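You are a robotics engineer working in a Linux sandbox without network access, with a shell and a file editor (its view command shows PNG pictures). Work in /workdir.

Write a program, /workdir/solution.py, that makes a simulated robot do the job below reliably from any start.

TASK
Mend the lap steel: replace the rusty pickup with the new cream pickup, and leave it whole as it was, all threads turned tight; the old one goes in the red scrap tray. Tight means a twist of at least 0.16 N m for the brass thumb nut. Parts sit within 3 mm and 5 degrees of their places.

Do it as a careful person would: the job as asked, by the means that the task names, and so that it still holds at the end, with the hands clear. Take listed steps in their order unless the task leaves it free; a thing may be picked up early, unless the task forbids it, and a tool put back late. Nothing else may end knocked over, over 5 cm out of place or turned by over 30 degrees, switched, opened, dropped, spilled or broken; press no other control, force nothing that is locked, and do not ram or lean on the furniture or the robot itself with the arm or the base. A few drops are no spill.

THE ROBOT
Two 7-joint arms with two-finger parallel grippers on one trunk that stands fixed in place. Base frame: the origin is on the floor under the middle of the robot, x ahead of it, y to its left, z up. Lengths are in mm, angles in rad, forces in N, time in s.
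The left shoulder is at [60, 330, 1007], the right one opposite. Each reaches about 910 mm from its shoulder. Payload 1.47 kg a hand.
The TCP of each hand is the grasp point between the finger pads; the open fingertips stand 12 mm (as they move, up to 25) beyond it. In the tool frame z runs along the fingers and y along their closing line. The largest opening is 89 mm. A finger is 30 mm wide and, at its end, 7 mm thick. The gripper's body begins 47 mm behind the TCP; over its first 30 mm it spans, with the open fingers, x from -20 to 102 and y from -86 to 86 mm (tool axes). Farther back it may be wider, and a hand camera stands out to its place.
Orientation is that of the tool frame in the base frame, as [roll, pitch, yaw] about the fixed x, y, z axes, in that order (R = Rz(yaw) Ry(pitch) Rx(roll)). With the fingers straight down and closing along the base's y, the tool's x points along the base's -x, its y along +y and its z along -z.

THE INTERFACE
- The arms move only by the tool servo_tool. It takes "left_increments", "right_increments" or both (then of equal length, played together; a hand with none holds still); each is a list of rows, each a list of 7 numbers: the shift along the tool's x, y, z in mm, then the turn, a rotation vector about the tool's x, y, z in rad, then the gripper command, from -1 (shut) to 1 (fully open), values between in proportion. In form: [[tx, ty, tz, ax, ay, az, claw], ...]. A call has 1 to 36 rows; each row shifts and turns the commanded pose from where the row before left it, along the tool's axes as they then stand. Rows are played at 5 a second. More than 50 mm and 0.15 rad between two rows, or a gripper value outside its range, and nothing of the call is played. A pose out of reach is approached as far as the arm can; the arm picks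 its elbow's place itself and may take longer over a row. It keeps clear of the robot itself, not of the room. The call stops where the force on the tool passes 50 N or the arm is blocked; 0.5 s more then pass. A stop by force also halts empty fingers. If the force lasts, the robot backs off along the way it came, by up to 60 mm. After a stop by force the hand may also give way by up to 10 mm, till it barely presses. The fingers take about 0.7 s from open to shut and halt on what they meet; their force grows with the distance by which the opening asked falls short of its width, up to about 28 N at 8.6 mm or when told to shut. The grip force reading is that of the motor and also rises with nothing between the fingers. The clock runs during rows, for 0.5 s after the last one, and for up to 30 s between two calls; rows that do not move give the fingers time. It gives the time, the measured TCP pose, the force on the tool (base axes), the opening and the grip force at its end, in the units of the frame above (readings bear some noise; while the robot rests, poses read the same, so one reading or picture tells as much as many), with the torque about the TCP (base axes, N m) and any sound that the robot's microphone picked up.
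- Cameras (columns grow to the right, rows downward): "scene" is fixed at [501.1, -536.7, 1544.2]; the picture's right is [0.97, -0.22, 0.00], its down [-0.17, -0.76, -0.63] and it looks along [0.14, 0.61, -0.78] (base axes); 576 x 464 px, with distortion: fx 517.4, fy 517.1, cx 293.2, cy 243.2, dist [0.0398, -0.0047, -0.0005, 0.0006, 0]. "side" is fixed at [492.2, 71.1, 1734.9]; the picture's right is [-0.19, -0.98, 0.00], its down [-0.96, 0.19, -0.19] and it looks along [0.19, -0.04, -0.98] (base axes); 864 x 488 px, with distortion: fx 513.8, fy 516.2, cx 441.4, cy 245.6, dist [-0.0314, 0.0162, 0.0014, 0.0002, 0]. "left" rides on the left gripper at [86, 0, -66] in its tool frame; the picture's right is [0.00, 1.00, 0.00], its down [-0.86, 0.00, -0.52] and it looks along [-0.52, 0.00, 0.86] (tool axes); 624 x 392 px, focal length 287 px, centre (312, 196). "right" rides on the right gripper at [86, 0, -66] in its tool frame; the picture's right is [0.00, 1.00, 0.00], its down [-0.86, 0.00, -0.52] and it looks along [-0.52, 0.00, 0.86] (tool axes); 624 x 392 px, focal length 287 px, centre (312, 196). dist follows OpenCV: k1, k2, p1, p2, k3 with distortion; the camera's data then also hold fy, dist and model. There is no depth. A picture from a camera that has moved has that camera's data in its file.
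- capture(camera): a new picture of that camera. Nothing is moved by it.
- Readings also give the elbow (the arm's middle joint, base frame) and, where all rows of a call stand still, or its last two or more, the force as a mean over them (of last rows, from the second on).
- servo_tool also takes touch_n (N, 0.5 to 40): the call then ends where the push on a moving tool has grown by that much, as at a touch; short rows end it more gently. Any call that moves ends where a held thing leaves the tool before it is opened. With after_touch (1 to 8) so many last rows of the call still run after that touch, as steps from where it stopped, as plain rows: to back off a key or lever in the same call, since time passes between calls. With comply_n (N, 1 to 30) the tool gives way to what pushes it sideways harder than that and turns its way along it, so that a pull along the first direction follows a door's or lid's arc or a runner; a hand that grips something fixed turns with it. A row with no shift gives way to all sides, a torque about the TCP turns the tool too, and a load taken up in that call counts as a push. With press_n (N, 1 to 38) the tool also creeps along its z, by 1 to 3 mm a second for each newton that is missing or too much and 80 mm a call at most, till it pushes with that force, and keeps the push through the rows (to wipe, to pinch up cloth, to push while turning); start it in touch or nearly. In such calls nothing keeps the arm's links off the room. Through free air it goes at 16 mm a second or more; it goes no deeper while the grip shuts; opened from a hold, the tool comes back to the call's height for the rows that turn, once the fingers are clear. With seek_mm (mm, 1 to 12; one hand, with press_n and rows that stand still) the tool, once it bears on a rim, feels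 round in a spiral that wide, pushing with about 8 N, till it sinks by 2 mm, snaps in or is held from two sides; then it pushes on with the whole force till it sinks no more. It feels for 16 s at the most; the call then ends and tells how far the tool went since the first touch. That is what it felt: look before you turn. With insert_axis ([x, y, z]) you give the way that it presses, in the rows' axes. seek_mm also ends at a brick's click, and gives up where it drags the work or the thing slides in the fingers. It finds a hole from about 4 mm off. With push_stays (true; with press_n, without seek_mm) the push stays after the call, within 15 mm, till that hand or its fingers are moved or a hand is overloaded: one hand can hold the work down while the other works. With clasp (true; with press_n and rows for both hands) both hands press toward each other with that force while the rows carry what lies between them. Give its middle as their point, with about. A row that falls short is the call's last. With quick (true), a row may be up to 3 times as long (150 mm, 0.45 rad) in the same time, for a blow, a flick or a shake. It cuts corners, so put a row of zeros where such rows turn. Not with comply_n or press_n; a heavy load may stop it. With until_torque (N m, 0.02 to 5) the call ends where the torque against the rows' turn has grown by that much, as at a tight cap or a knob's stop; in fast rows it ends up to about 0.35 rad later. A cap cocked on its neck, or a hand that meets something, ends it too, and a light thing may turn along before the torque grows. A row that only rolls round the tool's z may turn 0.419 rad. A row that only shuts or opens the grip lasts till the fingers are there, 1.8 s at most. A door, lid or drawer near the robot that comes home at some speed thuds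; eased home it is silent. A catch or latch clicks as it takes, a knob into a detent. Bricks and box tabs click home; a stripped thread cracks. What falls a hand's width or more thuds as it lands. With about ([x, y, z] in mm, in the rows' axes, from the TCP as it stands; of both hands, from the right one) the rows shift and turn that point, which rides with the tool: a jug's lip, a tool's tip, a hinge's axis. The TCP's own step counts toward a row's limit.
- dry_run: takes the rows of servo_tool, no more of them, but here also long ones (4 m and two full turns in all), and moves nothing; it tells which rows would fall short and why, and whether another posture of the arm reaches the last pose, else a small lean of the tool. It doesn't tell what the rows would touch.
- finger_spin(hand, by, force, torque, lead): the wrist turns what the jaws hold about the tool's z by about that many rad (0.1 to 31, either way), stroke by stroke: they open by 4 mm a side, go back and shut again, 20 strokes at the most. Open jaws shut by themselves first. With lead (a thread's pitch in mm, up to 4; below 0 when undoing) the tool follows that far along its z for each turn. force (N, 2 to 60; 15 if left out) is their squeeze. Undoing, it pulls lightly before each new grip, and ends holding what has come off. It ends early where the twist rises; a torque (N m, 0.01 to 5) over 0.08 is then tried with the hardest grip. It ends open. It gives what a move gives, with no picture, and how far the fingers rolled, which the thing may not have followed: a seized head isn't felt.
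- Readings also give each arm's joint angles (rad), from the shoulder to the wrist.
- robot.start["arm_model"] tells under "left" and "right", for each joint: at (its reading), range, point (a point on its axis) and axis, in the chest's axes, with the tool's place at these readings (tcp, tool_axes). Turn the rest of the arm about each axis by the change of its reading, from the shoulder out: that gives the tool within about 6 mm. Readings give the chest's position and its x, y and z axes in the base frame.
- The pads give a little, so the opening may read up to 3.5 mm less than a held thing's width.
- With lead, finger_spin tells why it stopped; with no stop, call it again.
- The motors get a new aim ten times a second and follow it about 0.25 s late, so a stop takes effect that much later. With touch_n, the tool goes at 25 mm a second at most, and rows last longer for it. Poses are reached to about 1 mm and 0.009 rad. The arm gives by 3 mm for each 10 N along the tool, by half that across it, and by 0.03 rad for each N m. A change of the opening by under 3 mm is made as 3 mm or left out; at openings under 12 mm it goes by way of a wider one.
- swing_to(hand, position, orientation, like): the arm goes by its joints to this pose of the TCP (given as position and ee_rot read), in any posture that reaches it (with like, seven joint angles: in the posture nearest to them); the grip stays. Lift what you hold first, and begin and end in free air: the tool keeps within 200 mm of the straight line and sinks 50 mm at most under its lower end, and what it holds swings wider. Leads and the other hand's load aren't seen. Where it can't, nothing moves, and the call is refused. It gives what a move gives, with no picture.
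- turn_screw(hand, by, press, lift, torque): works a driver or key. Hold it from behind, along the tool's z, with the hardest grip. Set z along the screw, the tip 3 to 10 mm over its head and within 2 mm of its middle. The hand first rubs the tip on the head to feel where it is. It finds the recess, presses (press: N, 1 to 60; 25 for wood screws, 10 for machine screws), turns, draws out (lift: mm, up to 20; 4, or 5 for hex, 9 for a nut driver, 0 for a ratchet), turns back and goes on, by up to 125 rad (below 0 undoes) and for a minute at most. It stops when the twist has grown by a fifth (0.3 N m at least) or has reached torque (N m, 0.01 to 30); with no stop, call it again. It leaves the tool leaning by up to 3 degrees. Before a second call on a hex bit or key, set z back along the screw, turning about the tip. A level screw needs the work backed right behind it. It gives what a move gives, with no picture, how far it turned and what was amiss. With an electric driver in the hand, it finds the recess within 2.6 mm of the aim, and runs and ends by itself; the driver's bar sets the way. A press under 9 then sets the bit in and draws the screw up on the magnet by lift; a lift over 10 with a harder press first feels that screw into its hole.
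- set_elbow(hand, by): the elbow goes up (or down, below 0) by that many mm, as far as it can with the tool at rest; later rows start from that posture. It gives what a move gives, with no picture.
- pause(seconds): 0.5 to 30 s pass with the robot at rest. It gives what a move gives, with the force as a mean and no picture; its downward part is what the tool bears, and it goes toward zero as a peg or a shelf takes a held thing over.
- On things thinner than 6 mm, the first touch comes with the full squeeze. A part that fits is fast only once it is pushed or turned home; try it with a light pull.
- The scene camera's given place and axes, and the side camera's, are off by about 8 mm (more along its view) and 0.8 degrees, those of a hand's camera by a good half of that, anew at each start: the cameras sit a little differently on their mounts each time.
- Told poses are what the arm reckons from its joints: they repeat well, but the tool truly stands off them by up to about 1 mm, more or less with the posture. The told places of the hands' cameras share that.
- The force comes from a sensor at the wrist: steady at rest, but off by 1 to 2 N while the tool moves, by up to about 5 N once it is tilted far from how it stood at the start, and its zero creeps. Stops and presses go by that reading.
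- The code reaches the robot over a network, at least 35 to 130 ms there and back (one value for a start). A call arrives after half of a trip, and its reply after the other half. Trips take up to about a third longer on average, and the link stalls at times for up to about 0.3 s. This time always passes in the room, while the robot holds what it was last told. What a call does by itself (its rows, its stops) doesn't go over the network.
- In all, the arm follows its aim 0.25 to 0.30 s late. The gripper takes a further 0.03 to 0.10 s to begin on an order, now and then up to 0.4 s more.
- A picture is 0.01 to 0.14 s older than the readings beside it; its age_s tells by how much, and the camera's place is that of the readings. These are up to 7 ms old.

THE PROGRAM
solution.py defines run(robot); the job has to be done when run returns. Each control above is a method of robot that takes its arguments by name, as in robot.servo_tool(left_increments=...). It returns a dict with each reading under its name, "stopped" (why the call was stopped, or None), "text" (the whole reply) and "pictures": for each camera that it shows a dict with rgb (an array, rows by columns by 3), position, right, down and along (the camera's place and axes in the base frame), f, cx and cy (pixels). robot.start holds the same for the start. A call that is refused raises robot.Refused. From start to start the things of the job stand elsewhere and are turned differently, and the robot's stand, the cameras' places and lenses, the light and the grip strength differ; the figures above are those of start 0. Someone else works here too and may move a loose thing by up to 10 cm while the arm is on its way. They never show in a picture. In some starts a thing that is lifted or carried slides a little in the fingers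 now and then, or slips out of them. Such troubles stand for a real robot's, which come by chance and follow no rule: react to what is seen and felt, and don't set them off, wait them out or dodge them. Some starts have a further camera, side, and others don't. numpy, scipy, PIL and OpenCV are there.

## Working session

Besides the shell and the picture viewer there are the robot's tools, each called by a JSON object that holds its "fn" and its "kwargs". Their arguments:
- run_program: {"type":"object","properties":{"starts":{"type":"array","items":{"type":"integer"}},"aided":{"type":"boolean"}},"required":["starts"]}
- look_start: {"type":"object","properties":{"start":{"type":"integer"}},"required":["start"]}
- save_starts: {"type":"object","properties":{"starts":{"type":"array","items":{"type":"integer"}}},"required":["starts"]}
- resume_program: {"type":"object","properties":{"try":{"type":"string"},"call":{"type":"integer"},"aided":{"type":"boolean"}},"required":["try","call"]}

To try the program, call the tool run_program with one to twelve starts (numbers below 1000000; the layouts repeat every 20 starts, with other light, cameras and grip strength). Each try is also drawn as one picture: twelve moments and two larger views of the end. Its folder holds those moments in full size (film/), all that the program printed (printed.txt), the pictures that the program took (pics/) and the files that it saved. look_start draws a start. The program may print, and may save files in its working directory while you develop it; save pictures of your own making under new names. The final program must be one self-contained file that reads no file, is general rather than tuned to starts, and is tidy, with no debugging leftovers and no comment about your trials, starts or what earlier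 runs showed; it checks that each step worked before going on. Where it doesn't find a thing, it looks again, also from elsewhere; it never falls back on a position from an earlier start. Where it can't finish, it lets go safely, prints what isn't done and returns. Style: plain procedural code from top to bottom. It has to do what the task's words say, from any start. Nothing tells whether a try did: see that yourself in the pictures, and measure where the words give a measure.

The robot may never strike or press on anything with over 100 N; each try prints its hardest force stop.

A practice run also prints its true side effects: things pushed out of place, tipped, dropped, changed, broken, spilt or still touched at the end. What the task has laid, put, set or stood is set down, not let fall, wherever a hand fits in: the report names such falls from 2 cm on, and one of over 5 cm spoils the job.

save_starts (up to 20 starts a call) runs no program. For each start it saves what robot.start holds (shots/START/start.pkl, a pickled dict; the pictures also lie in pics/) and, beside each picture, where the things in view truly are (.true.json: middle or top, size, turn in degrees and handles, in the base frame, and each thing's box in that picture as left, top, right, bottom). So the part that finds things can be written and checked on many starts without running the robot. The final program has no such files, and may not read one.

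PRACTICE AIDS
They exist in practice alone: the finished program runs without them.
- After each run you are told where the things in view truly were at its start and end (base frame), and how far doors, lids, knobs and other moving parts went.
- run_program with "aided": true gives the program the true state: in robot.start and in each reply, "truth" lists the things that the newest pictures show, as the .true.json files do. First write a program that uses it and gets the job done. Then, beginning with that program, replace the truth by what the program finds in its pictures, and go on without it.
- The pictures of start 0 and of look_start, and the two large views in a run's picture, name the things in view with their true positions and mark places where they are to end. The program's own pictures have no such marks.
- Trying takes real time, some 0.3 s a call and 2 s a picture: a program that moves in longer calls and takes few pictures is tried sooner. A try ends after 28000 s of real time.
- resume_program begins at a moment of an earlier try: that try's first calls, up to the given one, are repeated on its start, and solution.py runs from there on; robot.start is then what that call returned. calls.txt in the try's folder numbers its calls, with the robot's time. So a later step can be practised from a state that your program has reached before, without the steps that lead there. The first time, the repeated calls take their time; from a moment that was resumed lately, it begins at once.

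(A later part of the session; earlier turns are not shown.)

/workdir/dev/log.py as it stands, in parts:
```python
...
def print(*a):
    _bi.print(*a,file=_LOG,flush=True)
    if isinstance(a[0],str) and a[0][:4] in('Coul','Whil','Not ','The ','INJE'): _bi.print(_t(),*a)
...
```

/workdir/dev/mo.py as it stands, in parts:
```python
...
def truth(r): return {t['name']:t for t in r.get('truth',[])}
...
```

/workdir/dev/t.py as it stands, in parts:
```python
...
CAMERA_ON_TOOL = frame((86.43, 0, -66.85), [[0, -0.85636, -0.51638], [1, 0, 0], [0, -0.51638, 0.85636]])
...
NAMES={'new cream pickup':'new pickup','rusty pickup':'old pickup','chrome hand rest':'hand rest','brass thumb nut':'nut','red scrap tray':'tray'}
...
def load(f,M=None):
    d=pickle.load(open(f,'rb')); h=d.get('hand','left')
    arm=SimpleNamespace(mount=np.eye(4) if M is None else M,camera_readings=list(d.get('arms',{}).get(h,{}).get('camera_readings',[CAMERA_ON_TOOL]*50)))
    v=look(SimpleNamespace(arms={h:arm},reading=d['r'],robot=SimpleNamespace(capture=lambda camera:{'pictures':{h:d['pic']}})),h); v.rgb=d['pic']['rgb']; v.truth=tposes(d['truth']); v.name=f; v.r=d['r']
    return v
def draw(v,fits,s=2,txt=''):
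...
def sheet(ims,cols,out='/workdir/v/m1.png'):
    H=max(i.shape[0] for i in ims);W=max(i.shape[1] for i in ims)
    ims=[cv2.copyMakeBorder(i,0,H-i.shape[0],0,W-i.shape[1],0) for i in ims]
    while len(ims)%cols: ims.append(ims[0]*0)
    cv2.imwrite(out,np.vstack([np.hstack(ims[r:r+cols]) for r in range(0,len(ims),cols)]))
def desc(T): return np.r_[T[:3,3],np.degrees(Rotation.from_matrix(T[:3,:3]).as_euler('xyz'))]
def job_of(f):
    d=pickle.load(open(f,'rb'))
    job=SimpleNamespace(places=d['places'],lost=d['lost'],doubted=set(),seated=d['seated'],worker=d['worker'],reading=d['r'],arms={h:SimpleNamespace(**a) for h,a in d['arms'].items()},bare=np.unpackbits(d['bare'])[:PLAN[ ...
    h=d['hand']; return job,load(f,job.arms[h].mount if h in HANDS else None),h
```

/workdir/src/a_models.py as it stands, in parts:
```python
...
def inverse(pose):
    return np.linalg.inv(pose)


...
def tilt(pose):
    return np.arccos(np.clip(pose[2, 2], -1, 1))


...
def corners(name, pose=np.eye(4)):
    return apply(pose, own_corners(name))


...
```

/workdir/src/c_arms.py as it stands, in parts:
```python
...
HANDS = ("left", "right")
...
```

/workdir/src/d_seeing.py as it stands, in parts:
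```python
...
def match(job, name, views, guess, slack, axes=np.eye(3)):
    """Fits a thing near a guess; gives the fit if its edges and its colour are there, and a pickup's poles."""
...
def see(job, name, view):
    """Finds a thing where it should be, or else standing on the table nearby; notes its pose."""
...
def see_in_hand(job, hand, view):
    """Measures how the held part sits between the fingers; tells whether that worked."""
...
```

{"fn": "run_program", "kwargs": {"starts": [249,1065,1023,1085,1088,1039], "aided": true}}

```text
start 249: the program ran to its end; ended at 655 s after 184 calls; force stops 0; side effects: none; picture: runs/058_start249/film.png
truly, at the start (base frame, mm): new cream pickup middle [556.0, 56.0, 751.0], turned 34.0 degrees; chrome hand rest middle [735.0, 200.0, 794.0], turned -90.0 degrees; brass thumb nut middle [671.0, 200.0, 803.0], turned -90.0 degrees; rusty pickup middle [735.0, 200.0, 783.0], turned -90.0 degrees; scrap top [595.0, -200.0, 744.0], turned -90.0 degrees; red scrap tray middle [595.0, -200.0, 755.0], turned -90.0 degrees
truly, at the end (base frame, mm): new cream pickup middle [736.0, 201.0, 783.0], turned 90.0 degrees; chrome hand rest middle [736.0, 200.0, 794.0], turned -90.0 degrees; brass thumb nut middle [672.0, 201.0, 803.0], turned -116.0 degrees; rusty pickup middle [595.0, -199.0, 755.0], turned 0.0 degrees; scrap top [595.0, -200.0, 744.0], turned -90.0 degrees; red scrap tray middle [595.0, -200.0, 755.0], turned -90.0 degrees
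  651 The lap steel is mended.

start 1065: the program ran to its end; ended at 583 s after 166 calls; force stops 0; side effects: none; picture: runs/058_start1065/film.png
truly, at the start (base frame, mm): new cream pickup middle [574.0, 178.0, 751.0], turned 2.0 degrees; chrome hand rest middle [735.0, 250.0, 794.0], turned -90.0 degrees; brass thumb nut middle [671.0, 250.0, 803.0], turned -90.0 degrees; rusty pickup middle [735.0, 250.0, 783.0], turned -90.0 degrees; scrap top [595.0, -150.0, 744.0], turned -90.0 degrees; red scrap tray middle [595.0, -150.0, 755.0], turned -90.0 degrees; lap steel guitar middle [735.0, -31.0, 768.0], turned -90.0 degrees
truly, at the end (base frame, mm): new cream pickup middle [736.0, 251.0, 783.0], turned 90.0 degrees; chrome hand rest middle [736.0, 251.0, 794.0], turned -90.0 degrees; brass thumb nut middle [671.0, 251.0, 803.0], turned 68.0 degrees; rusty pickup middle [595.0, -152.0, 755.0], turned 180.0 degrees; scrap top [595.0, -150.0, 744.0], turned -90.0 degrees; red scrap tray middle [595.0, -150.0, 755.0], turned -90.0 degrees
  579 The lap steel is mended.

start 1023: the program ran to its end; ended at 655 s after 197 calls; force stops 0; side effects: none; picture: runs/058_start1023/film.png
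truly, at the start (base frame, mm): new cream pickup middle [558.0, 149.0, 751.0], turned -78.0 degrees; chrome hand rest middle [735.0, 200.0, 794.0], turned -90.0 degrees; brass thumb nut middle [671.0, 200.0, 803.0], turned -90.0 degrees; rusty pickup middle [735.0, 200.0, 783.0], turned -90.0 degrees; scrap top [595.0, -200.0, 744.0], turned -90.0 degrees; red scrap tray middle [595.0, -200.0, 755.0], turned -90.0 degrees; lap steel guitar middle [735.0, -82.0, 768.0], turned -90.0 degrees
truly, at the end (base frame, mm): new cream pickup middle [736.0, 201.0, 783.0], turned -90.0 degrees; chrome hand rest middle [737.0, 200.0, 794.0], turned -90.0 degrees; brass thumb nut middle [672.0, 201.0, 803.0], turned 61.0 degrees; rusty pickup middle [594.0, -197.0, 755.0], turned 0.0 degrees; scrap top [595.0, -200.0, 744.0], turned -90.0 degrees; red scrap tray middle [595.0, -200.0, 755.0], turned -90.0 degrees
  651 The lap steel is mended.

start 1085: the program ran to its end; ended at 741 s after 228 calls; force stops 0; side effects: none; picture: runs/058_start1085/film.png
truly, at the start (base frame, mm): new cream pickup middle [574.0, 178.0, 751.0], turned 2.0 degrees; chrome hand rest middle [735.0, 250.0, 794.0], turned -90.0 degrees; brass thumb nut middle [671.0, 250.0, 803.0], turned -90.0 degrees; rusty pickup middle [735.0, 250.0, 783.0], turned -90.0 degrees; scrap top [595.0, -150.0, 744.0], turned -90.0 degrees; red scrap tray middle [595.0, -150.0, 755.0], turned -90.0 degrees; lap steel guitar middle [735.0, -31.0, 768.0], turned -90.0 degrees
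truly, at the end (base frame, mm): new cream pickup middle [735.0, 251.0, 783.0], turned 90.0 degrees; chrome hand rest middle [736.0, 250.0, 794.0], turned -90.0 degrees; brass thumb nut middle [671.0, 251.0, 803.0], turned -178.0 degrees; rusty pickup middle [595.0, -152.0, 755.0], turned -180.0 degrees; scrap top [595.0, -150.0, 744.0], turned -90.0 degrees; red scrap tray middle [595.0, -150.0, 755.0], turned -90.0 degrees
  365 Could not yet fit the new pickup: the new pickup slipped from the fingers.
  410 Could not yet fit the new pickup: the new pickup slipped from the fingers.
  738 The lap steel is mended.

start 1088: the program ran to its end; ended at 677 s after 195 calls; force stops 0; side effects: none; picture: runs/058_start1088/film.png
truly, at the start (base frame, mm): new cream pickup middle [585.0, 116.0, 751.0], turned -42.0 degrees; chrome hand rest middle [735.0, 150.0, 794.0], turned -90.0 degrees; brass thumb nut middle [671.0, 150.0, 803.0], turned -90.0 degrees; rusty pickup middle [735.0, 150.0, 783.0], turned -90.0 degrees; scrap top [595.0, -250.0, 744.0], turned -90.0 degrees; red scrap tray middle [595.0, -250.0, 755.0], turned -90.0 degrees; lap steel guitar middle [735.0, -132.0, 768.0], turned -90.0 degrees
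truly, at the end (base frame, mm): new cream pickup middle [736.0, 149.0, 783.0], turned -90.0 degrees; chrome hand rest middle [736.0, 149.0, 794.0], turned -90.0 degrees; brass thumb nut middle [671.0, 150.0, 803.0], turned 57.0 degrees; rusty pickup middle [595.0, -247.0, 755.0], turned 0.0 degrees; scrap top [595.0, -250.0, 744.0], turned -90.0 degrees; red scrap tray middle [595.0, -250.0, 755.0], turned -90.0 degrees
  671 The lap steel is mended.

start 1039: the program ran to its end; ended at 766 s after 254 calls; force stops 0; side effects: none; picture: runs/058_start1039/film.png
truly, at the start (base frame, mm): new cream pickup middle [612.0, 109.0, 751.0], turned 177.0 degrees; chrome hand rest middle [735.0, 200.0, 794.0], turned -90.0 degrees; brass thumb nut middle [671.0, 200.0, 803.0], turned -90.0 degrees; rusty pickup middle [735.0, 200.0, 783.0], turned -90.0 degrees; scrap top [595.0, -200.0, 744.0], turned -90.0 degrees; red scrap tray middle [595.0, -200.0, 755.0], turned -90.0 degrees; lap steel guitar middle [735.0, -82.0, 768.0], turned -90.0 degrees
truly, at the end (base frame, mm): new cream pickup middle [736.0, 200.0, 783.0], turned -90.0 degrees; chrome hand rest middle [736.0, 199.0, 794.0], turned -90.0 degrees; brass thumb nut middle [671.0, 200.0, 803.0], turned -113.0 degrees; rusty pickup middle [595.0, -198.0, 755.0], turned 0.0 degrees; scrap top [595.0, -200.0, 744.0], turned -90.0 degrees; red scrap tray middle [595.0, -200.0, 755.0], turned -90.0 degrees
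  285 Could not yet take the hand rest off: the hand rest does not come to stand.
  339 Could not yet take the hand rest off: the hand rest slipped from the fingers.
  488 Could not yet fit the new pickup: the new pickup slipped from the fingers.
  762 The lap steel is mended.
```

```bash
cd /workdir; cat dev/show.sh; dev/show.sh 058_start1039 225 400 210
```

```text
#!/bin/bash
# show.sh run t0 t1 : compact log
awk -v a=$2 -v b=$3 '/^ +[0-9]+ /{t=$1} {if(t>=a&&t<=b) print}' /workdir/runs/$1/log.txt | awk '/HUNT/{h=1;next} /PINNED/{h=0} h&&/^       /{next} !/HOME|look_at/{print}' | cut -c1-${4:-210}
  250 SPIN {'by': -10.85500553577939, 'lead': -1} [ 670.7  200.2  843.3 -179.6   -0.3  157.5] -9.425 op 23.8 it has come off its thread and is still held
  251 LOOK 17 left lift
       fit nut [671.1 200.1 808.7   0.3   0.2 157.5] moved 0.9 sup 0.98 merit 48 marks -1.00 col 0.90 | true [670.0, 201.0, 809.0] 79.0 0
       fit nut [672.1 199.7 807.4   0.1  -0.  157.5] moved 1.8 sup 0.98 merit 48 marks -1.00 col 0.91 | true [670.0, 201.0, 809.0] 79.0 0
  257 carry left [587.6 270.  829.3] F [ 0.1  0.  -1. ] Mz -0.01 op 23.8 27.9 j7 0.0  
  257 LOOK 18 left put_on_table
       fit nut [586.5 269.6 780.1   0.    0.8  -6.3] moved 0.7 sup 0.98 merit 46 marks -1.00 col 0.88 | true [588.0, 270.0, 780.0] -85.0 0
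       fit nut [585.4 269.7 778.9  -0.1   0.6  -6.3] moved 2.2 sup 1.00 merit 48 marks -1.00 col 0.89 | true [588.0, 270.0, 780.0] -85.0 0
  263 lower left [587.9 270.1 788.7] F [ 0.3 -0.1 -0.1] Mz 0.0 op 23.8 27.7 j7 0.0 stopped in row 12 (left hand): the force on the tool changed 
  263 LOWER nut gap -0.6 aside [ 0.9 -0.3]
  265 set_jaws left [587.9 270.  788.7] F [ 0.2  0.  -0.2] Mz 0.0 op 40.6 0.0 j7 0.0  
  266 LOOK 19 left release
       fit nut [588.5 263.6 739.7   0.    0.   -6.4] moved 6.1 sup 1.00 merit 60 marks -1.00 col 0.77 | true [589.0, 264.0, 740.0] -88.0 0
  266 STEP take the hand rest off
  266 SQUARE left hand rest [  0.    0.   33.7 180.   -2.9   0. ]
  266 SQUARE right hand rest None
  270 LOOK 20 left approach
       fit guitar [734.6 199.6 781.9  -0.   -0.1   0.3] moved 1.4 sup 0.99 merit 661 marks 0.99 col 0.71 
  275 set_jaws left [734.4 199.3 815.3] F [ 0.2  0.  -0.3] Mz -0.01 op 35.5 27.9 j7 0.2  
  277 LOOK 21 left lift
       fit hand rest [734.  198.9 796.5   0.2  -0.3   0.3] moved 1.0 sup 0.97 merit 183 marks 0.76 col 0.96 | true [735.0, 199.0, 796.0] -90.0 0
       fit hand rest [734.  198.9 796.4   0.2  -0.3   0.3] moved 0.9 sup 0.97 merit 184 marks 0.76 col 0.97 | true [735.0, 199.0, 796.0] -90.0 0
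  281 carry left [735.3 115.7 824.1] F [ 0.2  0.1 -0.8] Mz 0.0 op 35.5 27.8 j7 0.3  
  281 LOOK 22 left put_into
       fit hand rest [735.  115.6 795.3  -1.2   2.3   0.4] moved 4.0 sup 0.89 merit 148 marks 0.65 col 0.90 | true [736.0, 116.0, 790.0] -90.0 1
       fit hand rest [734.7 115.5 794.   -0.6   2.8   0.3] moved 2.6 sup 0.89 merit 142 marks 0.59 col 0.91 | true [736.0, 116.0, 790.0] -90.0 1
       fit guitar [733.8 199.8 781.7  -0.1  -0.1   0.3] moved 0.8 sup 0.98 merit 533 marks 0.99 col 0.77 
  285 lower left [733.2 115.  817. ] F [0.1 0.3 0.8] Mz -0.02 op 35.5 27.8 j7 0.3 stopped in row 9 (left hand): the force on the tool changed  
  285 LOWER hand rest gap 6.4 aside [-0.3 -0.6]
Could not yet take the hand rest off: the hand rest does not come to stand.
  294 carry left [594.6 -25.7 809.9] F [ 0.3 -0.3 -1. ] Mz -0.01 op 35.5 27.7 j7 0.1  
  294 LOOK 23 left put_on_table
       fit hand rest [594.9 -26.2 777.   -0.3  -1.6 -33.7] moved 4.0 sup 0.93 merit 168 marks 0.59 col 0.93 | true [596.0, -26.0, 775.0] -124.0 1
       fit hand rest [595.  -26.1 777.1  -0.1  -1.7 -33.8] moved 4.0 sup 0.95 merit 176 marks 0.59 col 0.93 | true [596.0, -26.0, 775.0] -124.0 1
  296 carry left [587.7 -17.8 814.2] F [ 0.1  0.  -0.8] Mz 0.0 op 35.5 27.9 j7 0.1  
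  296 LOOK 24 left put_on_table
       fit hand rest [587.3 -17.5 781.2   0.4  -0.1 -33.2] moved 0.1 sup 0.95 merit 177 marks 0.59 col 0.94 | true [588.0, -18.0, 780.0] -124.0 0
       fit hand rest [587.4 -17.5 781.4   0.4  -0.1 -33.3] moved 0.2 sup 0.96 merit 179 marks 0.59 col 0.94 | true [588.0, -18.0, 780.0] -124.0 0
  314 carry left [596.6 369.8 813.8] F [ 0.2  0.1 -0.8] Mz -0.02 op 35.5 27.9 j7 -0.0  
  314 LOOK 25 left put_on_table
       fit hand rest [596.2 369.7 776.2   0.1  -0.2   4.4] moved 4.9 sup 0.96 merit 161 marks 0.69 col 0.98 | true [597.0, 370.0, 776.0] -86.0 0
       fit hand rest [596.9 369.5 786.1   1.5   8.7   4.6] moved 5.1 sup 0.70 merit 72 marks 1.00 col 0.97 | true [597.0, 370.0, 776.0] -86.0 0
  319 lower left [596.8 369.8 777.6] F [-0.3 -0.1  0.5] Mz -0.01 op 35.5 28.4 j7 -0.0 stopped in row 12 (left hand): the force on the tool changed 
  319 LOWER hand rest gap -0.4 aside [0.5 0.6]
  321 set_jaws left [596.9 369.8 777.6] F [ 0.1 -0.5 -0.1] Mz 0.0 op 52.6 0.0 j7 -0.0  
  322 LOOK 26 left release
       fit hand rest [596.6 369.2 739.5  -0.   -0.    4.4] moved 0.7 sup 1.00 merit 216 marks 1.00 col 0.97 | true [597.0, 370.0, 740.0] -86.0 0
  327 SQUARE left hand rest [  0.    0.   33.7 180.   -2.9   0. ]
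  327 SQUARE right hand rest None
  330 LOOK 27 left approach
       fit hand rest [595.9 369.3 739.2  -0.   -0.1   4.4] moved 0.8 sup 0.99 merit 211 marks 0.87 col 0.98 | true [597.0, 370.0, 740.0] -86.0 0
  335 set_jaws left [595.4 369.8 772.7] F [ 0.  -0.1  0.3] Mz -0.01 op 35.5 27.5 j7 0.0  
  337 LOOK 28 left lift
       fit hand rest [595.9 369.3 754.1  -0.1  -0.3   4.5] moved 1.0 sup 0.95 merit 177 marks 0.65 col 0.98 | true [597.0, 370.0, 754.0] -86.0 0
       fit hand rest [596.  369.4 754.2  -0.1  -0.3   4.5] moved 1.2 sup 0.95 merit 179 marks 0.65 col 0.98 | true [597.0, 370.0, 754.0] -86.0 0
  339 carry left [597.8 363.7 813.1] F [0.1 0.2 0.2] Mz -0.01 op 0.0 20.7 j7 0.0 stopped in row 4 (left hand): the held thing left the tool; the commanded pose is now the measured one 
Could not yet take the hand rest off: the hand rest slipped from the fingers.
  341 set_jaws left [597.9 363.7 813.1] F [0.1 0.1 0. ] Mz -0.01 op 41.3 0.0 j7 0.0  
  356 PINNED hand rest (array([573.5, 377.3, 753.6]), np.float64(0.0)) ([574.0, 378.0, 752.0], 0)
  356 SQUARE left hand rest [  0.    0.   33.7 180.   -2.9   0. ]
  356 SQUARE right hand rest None
  366 LOOK 32 left approach
       fit hand rest [572.9 377.7 739.8   0.1  -0.1   3.8] moved 1.4 sup 0.98 merit 207 marks 1.00 col 0.97 | true [574.0, 378.0, 740.0] -87.0 0
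  371 set_jaws left [572.9 378.  773.2] F [ 0.  -0.1  0.1] Mz 0.0 op 35.9 28.3 j7 -0.1  
  372 LOOK 33 left lift
       fit hand rest [572.2 377.3 754.1   0.1  -0.3   3.9] moved 0.6 sup 0.95 merit 178 marks 0.65 col 0.98 | true [573.0, 378.0, 754.0] -86.0 0
       fit hand rest [572.3 377.3 754.1   0.1  -0.4   3.9] moved 0.6 sup 0.95 merit 178 marks 0.65 col 0.98 | true [573.0, 378.0, 754.0] -86.0 0
  388 carry left [733.2 115.2 825.4] F [ 0.  -0.1 -0.4] Mz 0.0 op 35.5 28.1 j7 0.3  
  388 LOOK 34 left put_into
       fit hand rest [733.7 114.8 795.7   0.1   1.9   0.7] moved 3.5 sup 0.82 merit 130 marks 0.65 col 0.91 | true [734.0, 115.0, 792.0] -90.0 0
       fit hand rest [733.4 114.7 794.8  -0.1   2.3   0.7] moved 2.5 sup 0.90 merit 144 marks 0.65 col 0.91 | true [734.0, 115.0, 792.0] -90.0 0
       fit guitar [733.9 199.7 781.7  -0.    0.    0.3] moved 0.2 sup 0.98 merit 528 marks 0.99 col 0.78 
  392 lower left [732.5 115.3 816.9] F [-0.2  0.1  0.1] Mz 0.0 op 35.5 28.3 j7 0.3 stopped in row 11 (left hand): the force on the tool changed 
  392 LOWER hand rest gap 5.4 aside [-0.8 -0.5]
  393 set_jaws left [732.4 115.4 816.9] F [-0.3 -0.3  0.2] Mz 0.0 op 52.6 0.1 j7 0.3  
  395 LOOK 35 left release
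       fit hand rest [733.9 115.2 786.3   0.1   0.6   0.2] moved 1.0 sup 0.76 merit 115 marks 0.81 col 0.90 | true [734.0, 116.0, 782.0] -90.0 0
  395 STEP put the old pickup in the tray
  395 SQUARE right old pickup None
  395 SQUARE left old pickup None
  395 ANYGRIP old pickup [733.9 199.7 771.7  -0.    0.    0.3] left [733.9 199.7 808.4 180.    0.    0.3] 24 0.2s
  398 LOOK 36 left approach
       fit guitar [734.4 199.5 781.7  -0.1  -0.1   0.4] moved 0.5 sup 0.99 merit 586 marks 0.98 col 0.73 
```

```bash
cd /workdir; ls runs | sed 's/_start.*//' | uniq -c | tail -20; for f in runs/04[5-9]*/log.txt runs/05*/log.txt; do echo -n "$(basename $(dirname $f)): "; grep -h "LOWER hand rest" $f | awk '{printf "%s ", $6}'; echo -n " | new: "; grep -h "LOWER new pickup" $f | awk '{printf "%s ", $6}'; echo -n " | old: "; grep -h "LOWER old pickup" $f | awk '{printf "%s ", $6}'; echo -n " | nut: "; grep -h "LOWER nut" $f | awk '{printf "%s ", $5}'; echo; done
```

```text
      8 034
     10 035
     12 036
      1 037
      1 038
      1 039
      1 040
      1 041
      1 042
      1 043
      1 044
      1 045
      8 046
      1 047
     12 048
     10 049
      1 050
      1 051
     12 052
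      6 058
046_start220: 0.8 1.0  | new: 0.7  | old: -0.5 -2.0  | nut: -0.5 -0.5 
046_start221: -0.1 0.5  | new: 44.4 42.2 40.1 0.7  | old: -1.3 -3.4  | nut: -0.4 -1.3 -1.6 
046_start222: -0.3 -0.2  | new: 0.2  | old: -0.9 -2.5  | nut: 0.5 -0.7 -1.5 -1.3 
046_start223: -0.3 -0.1 -0.2  | new: 0.3  | old: -0.8 -2.4  | nut: -1.5 -1.3 
046_start224: -0.6 0.5  | new: -0.0  | old: -1.4  | nut: -0.3 -0.2 
046_start225: 0.3 0.3  | new: -0.5  | old: -0.7 -1.9  | nut: -1.1 -0.8 
046_start226: 0.4 -0.2  | new: -0.4  | old: -0.3 -1.6  | nut: -0.4 -1.2 
046_start227: -0.9 -0.6  | new: -0.3  | old: -0.9 -1.3  | nut: 0.9 -3.1 -1.7 
048_start228: 0.4 0.5  | new: 0.3  | old: -0.5 -3.8 -2.1 -3.2  | nut: -0.9 -2.0 
048_start229: 0.3 1.4  | new: -0.2  | old: -0.3 -2.9  | nut: -1.2 -0.9 
048_start230: -0.1  | new:  | old: -0.7 -2.7  | nut: -0.4 
048_start231: -0.8 -0.8  | new: 0.1  | old: -1.3 -2.4  | nut: -1.0 -1.6 
048_start232: -0.7 0.6  | new: -0.7 -0.8 0.7  | old: -1.4 -2.3  | nut: -0.8 -1.0 -6.4 -0.9 
048_start233: -0.3  | new:  | old: -1.2  | nut: -0.9 
048_start234: -0.0 -0.5  | new: 1.7  | old: -1.3  | nut: -1.1 -1.4 
048_start235: -0.4 -0.4  | new: -0.0  | old: -0.8 -2.8  | nut: -0.2 -0.7 
048_start236: 1.9 -0.4  | new: 0.7 0.2  | old: -0.4 -2.2  | nut: -0.5 -0.3 
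048_start237: 0.6 0.6  | new: 0.1  | old: -0.5 -2.3  | nut: -1.9 -2.0 
048_start238: -0.6 -0.9  | new: -0.0  | old: -0.9 -1.7  | nut: 0.0 -0.9 
048_start239: 0.7 0.2  | new: 0.4  | old: -1.5 0.7 -2.2  | nut: -0.9 -0.8 0.6 -0.2 
049_start230: 0.2 0.1  | new: 0.3  | old: -1.4 -0.7 -0.7  | nut: -1.6 -1.3 
049_start233: -0.4 -0.1  | new: 0.4  | old: -1.5  | nut: -1.1 -1.0 
049_start240: 0.3 0.7  | new: -0.2 -0.4  | old: -1.3 -2.4  | nut: -1.9 0.2 
049_start241: -0.2 -0.1  | new: 1.3  | old: 0.1 -1.8  | nut: 0.3 1.1 
049_start242: -0.3 0.4  | new: -0.1  | old: -0.5 -1.9  | nut: -0.0 -0.6 
049_start243: -0.5 -0.0  | new: 1.1  | old: -1.0 -2.1  | nut: -1.4 -0.2 0.8 -0.8 
049_start244: 3.0 -0.1  | new: 8.4 1.9  | old: -1.4  | nut: -0.5 0.1 
049_start245: -0.3 -0.2  | new: 0.1  | old: -1.9  | nut: -1.2 -0.3 
049_start246: -0.3 6.2  | new: 0.1  | old: -0.6 -2.6  | nut: 1.0 -0.1 
049_start247:  | new:  | old:  | nut: 
050_start247: 0.2 0.9 -0.3  | new: -0.0  | old: -1.0 -1.7  | nut: -2.3 -1.2 
051_start247: -0.3 -0.1  | new: -0.4  | old: -0.8 -1.9  | nut: 0.4 -6.6 -0.9 -4.3 -2.6 -1.3 
052_start248: -0.0 -0.6  | new: 1.6  | old: -0.5 -2.1 -2.9  | nut: -0.6 -0.0 
052_start249: 2.2  | new: 12.2 12.1 11.8 12.5 12.4 1.7 12.7 12.5 12.3 12.8 11.9 1.6 12.6 12.8 12.9 12.5 12.5 1.7 12.0 12.7 12.1 12.3 12.2 1.7 12.7 12.1 11.8 12.3 11.9 1.8 12.9 13.0 12.7 12.6 11.8 1.4 12.4 12.5 12.7 12.4 12.7 1.6 12.6 12.5 12.4 12.5 11.7 1.6  | old: 0.8 -2.6  | nut: -0.3 
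052_start250: -0.3 -0.2  | new: 0.1  | old: -0.7 -1.7  | nut: -0.1 
052_start251: 0.0 -0.3  | new: 0.3  | old: -1.2 -2.6  | nut: -0.6 -0.2 
052_start252: 0.6 0.8  | new: -0.1  | old: -1.0 -1.7  | nut: 2.1 -0.9 
052_start253: 0.4 0.8  | new: 0.1  | old: -1.2  | nut: -1.5 -0.2 
052_start254: -0.3 0.1  | new: -0.5  | old: -1.6  | nut: -1.5 -0.7 
052_start255: -0.2 -0.1  | new: -0.6  | old: -6.4 -1.4  | nut: -0.9 
052_start256: -0.3 -0.1  | new: -0.4  | old: -0.2 -2.2  | nut: -0.4 
052_start257: -0.3 -0.1  | new: 1.3  | old: -0.4 -2.3  | nut: -1.2 -0.6 
052_start258: -0.4 -0.2  | new: -0.3  | old: -0.8 -2.6  | nut: 0.2 -0.5 
052_start259: -0.1 -0.4  | new: 0.1  | old: -1.1 -2.9  | nut: -0.9 
058_start1023: 0.1 -0.2  | new: 8.8 -0.1  | old: -1.2 -2.5  | nut: -1.5 -0.4 
058_start1039: 6.4 -0.4 5.4 0.5  | new: 0.2  | old: -1.0 -1.7  | nut: -0.6 0.1 
058_start1065: -0.6 -0.7  | new: 0.1  | old: -1.9  | nut: -0.3 -0.4 
058_start1085: -0.1 0.4  | new: 0.2 0.2  | old: -1.5  | nut: -1.3 0.9 
058_start1088: 1.1 0.9  | new: 0.3  | old: -0.7 -2.8  | nut: -0.6 0.2 
058_start249: 0.3 -0.2  | new: 0.2  | old: -1.0 -3.0  | nut: -1.2 -1.1 
```

```bash
cd /workdir; cat > dev/an2.py <<'EOF'
exec(open('/workdir/dev/t.py').read())
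ims=[]
for n in (22,34,35):
    job,v,h=job_of(f'/workdir/runs/058_start1039/p{n:03d}.pkl')
    arm=job.arms[h]
    if arm.held:
        g=v.tool@inverse(arm.grip)
        see_in_hand(job,h,v)
    else:
        g=job.places['hand rest']; see(job,'hand rest',v)
    print(desc(g),desc(job.places['hand rest']),desc(v.truth['hand rest']))
    ims.append(draw(v,[('hand rest',SimpleNamespace(pose=g))],2)[200:784,250:1000])
    ims.append(draw(v,[('hand rest',SimpleNamespace(pose=job.places['hand rest']))],2)[200:784,250:1000])
sheet(ims,2)
EOF
python3 dev/an2.py
```

```text
[734.74 115.53 791.35  -0.36   0.05   0.3 ] [735.05 115.6  795.33  -1.19   2.31   0.36] [736. 116. 790.   0.   0.   0.]
[733.45 114.83 792.26   0.19  -0.23   0.5 ] [733.7  114.76 795.74   0.06   1.94   0.68] [734. 115. 792.   0.   0.   0.]
[733.53 115.18 787.22   0.11   0.58   0.27] [733.94 115.16 786.31   0.11   0.58   0.23] [734. 116. 782.   0.   0.   0.]
```

View /workdir/v/m1.png

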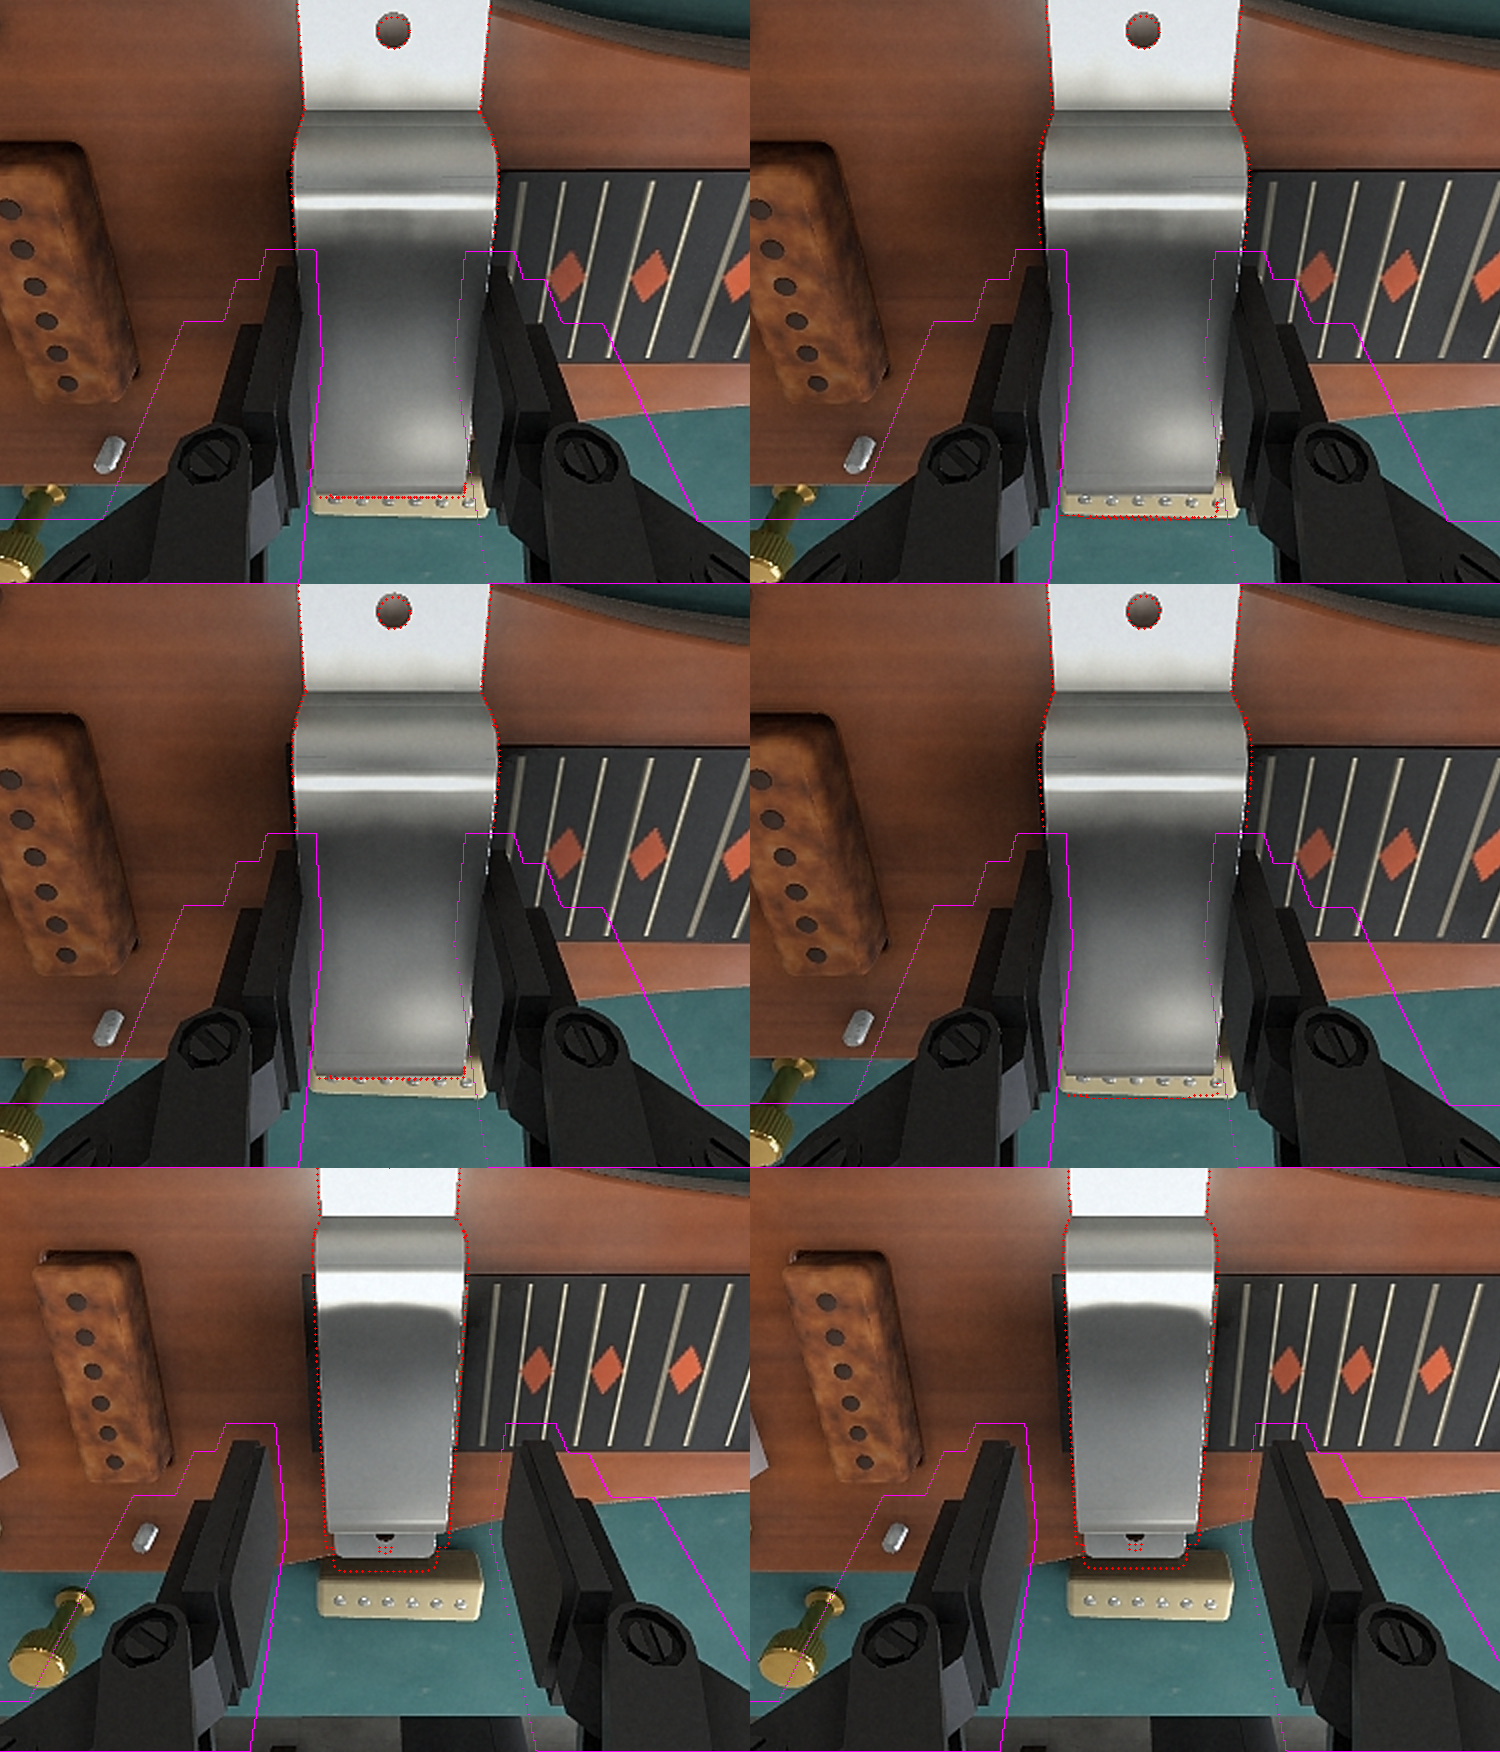

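```bash
cd /workdir; nproc; cat > dev/an3.py <<'EOF'
exec(open('/workdir/dev/t.py').read())
from multiprocessing import Pool
cv2.setNumThreads(1)
def one(f):
    d=pickle.load(open(f,'rb')); h=d.get('hand')
    if h not in HANDS or 'arms' not in d or not d['arms'][h].get('held') or not d['truth']: return None
    try: job,v,h=job_of(f)
    except Exception as e: return None
    arm=job.arms[h]; name=arm.held
    if not hasattr(arm,'camera_readings'): arm.camera_readings=[CAMERA_ON_TOOL]
    t=[t for t in d['truth'] if NAMES.get(t['name'])==name]
    if not t: return None
    t=t[0]
    guess,axes=v.tool@inverse(arm.grip),v.tool[:3,:3]
    out=[]
    for sl in ((0.7,1,0.7,0.005,0.005,0.005),(0.7,1,4,0.01,0.02,0.01),(6,1,6,0.015,0.2,0.015)):
        m=match(job,name,[v],guess,sl,axes)
        if m:
            c=corners(name,m.pose); out.append((m.support,m.merit,np.r_[(c.min(0)+c.max(0))[:2]/2-t['centre'][:2],c[:,2].min()-t['foot_top_z'][0],np.degrees(tilt(m.pose))-t['tilt']]))
        else: out.append(None)
    return f,name,d['by'],out
fs=sorted(sum([glob.glob(f'/workdir/runs/{r}_*/p*.pkl') for r in ('036','046','048','049','050','052','058')],[]))
fs=[f for f in fs if '052_start249' not in f]
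with Pool(4) as p: res=[r for r in p.map(one,fs,chunksize=20) if r]
pickle.dump(res,open('/tmp/inhand.pkl','wb')); print(len(fs),len(res))
EOF
OMP_NUM_THREADS=1 timeout 560 python3 dev/an3.py
```

```text
2
2657 752
```

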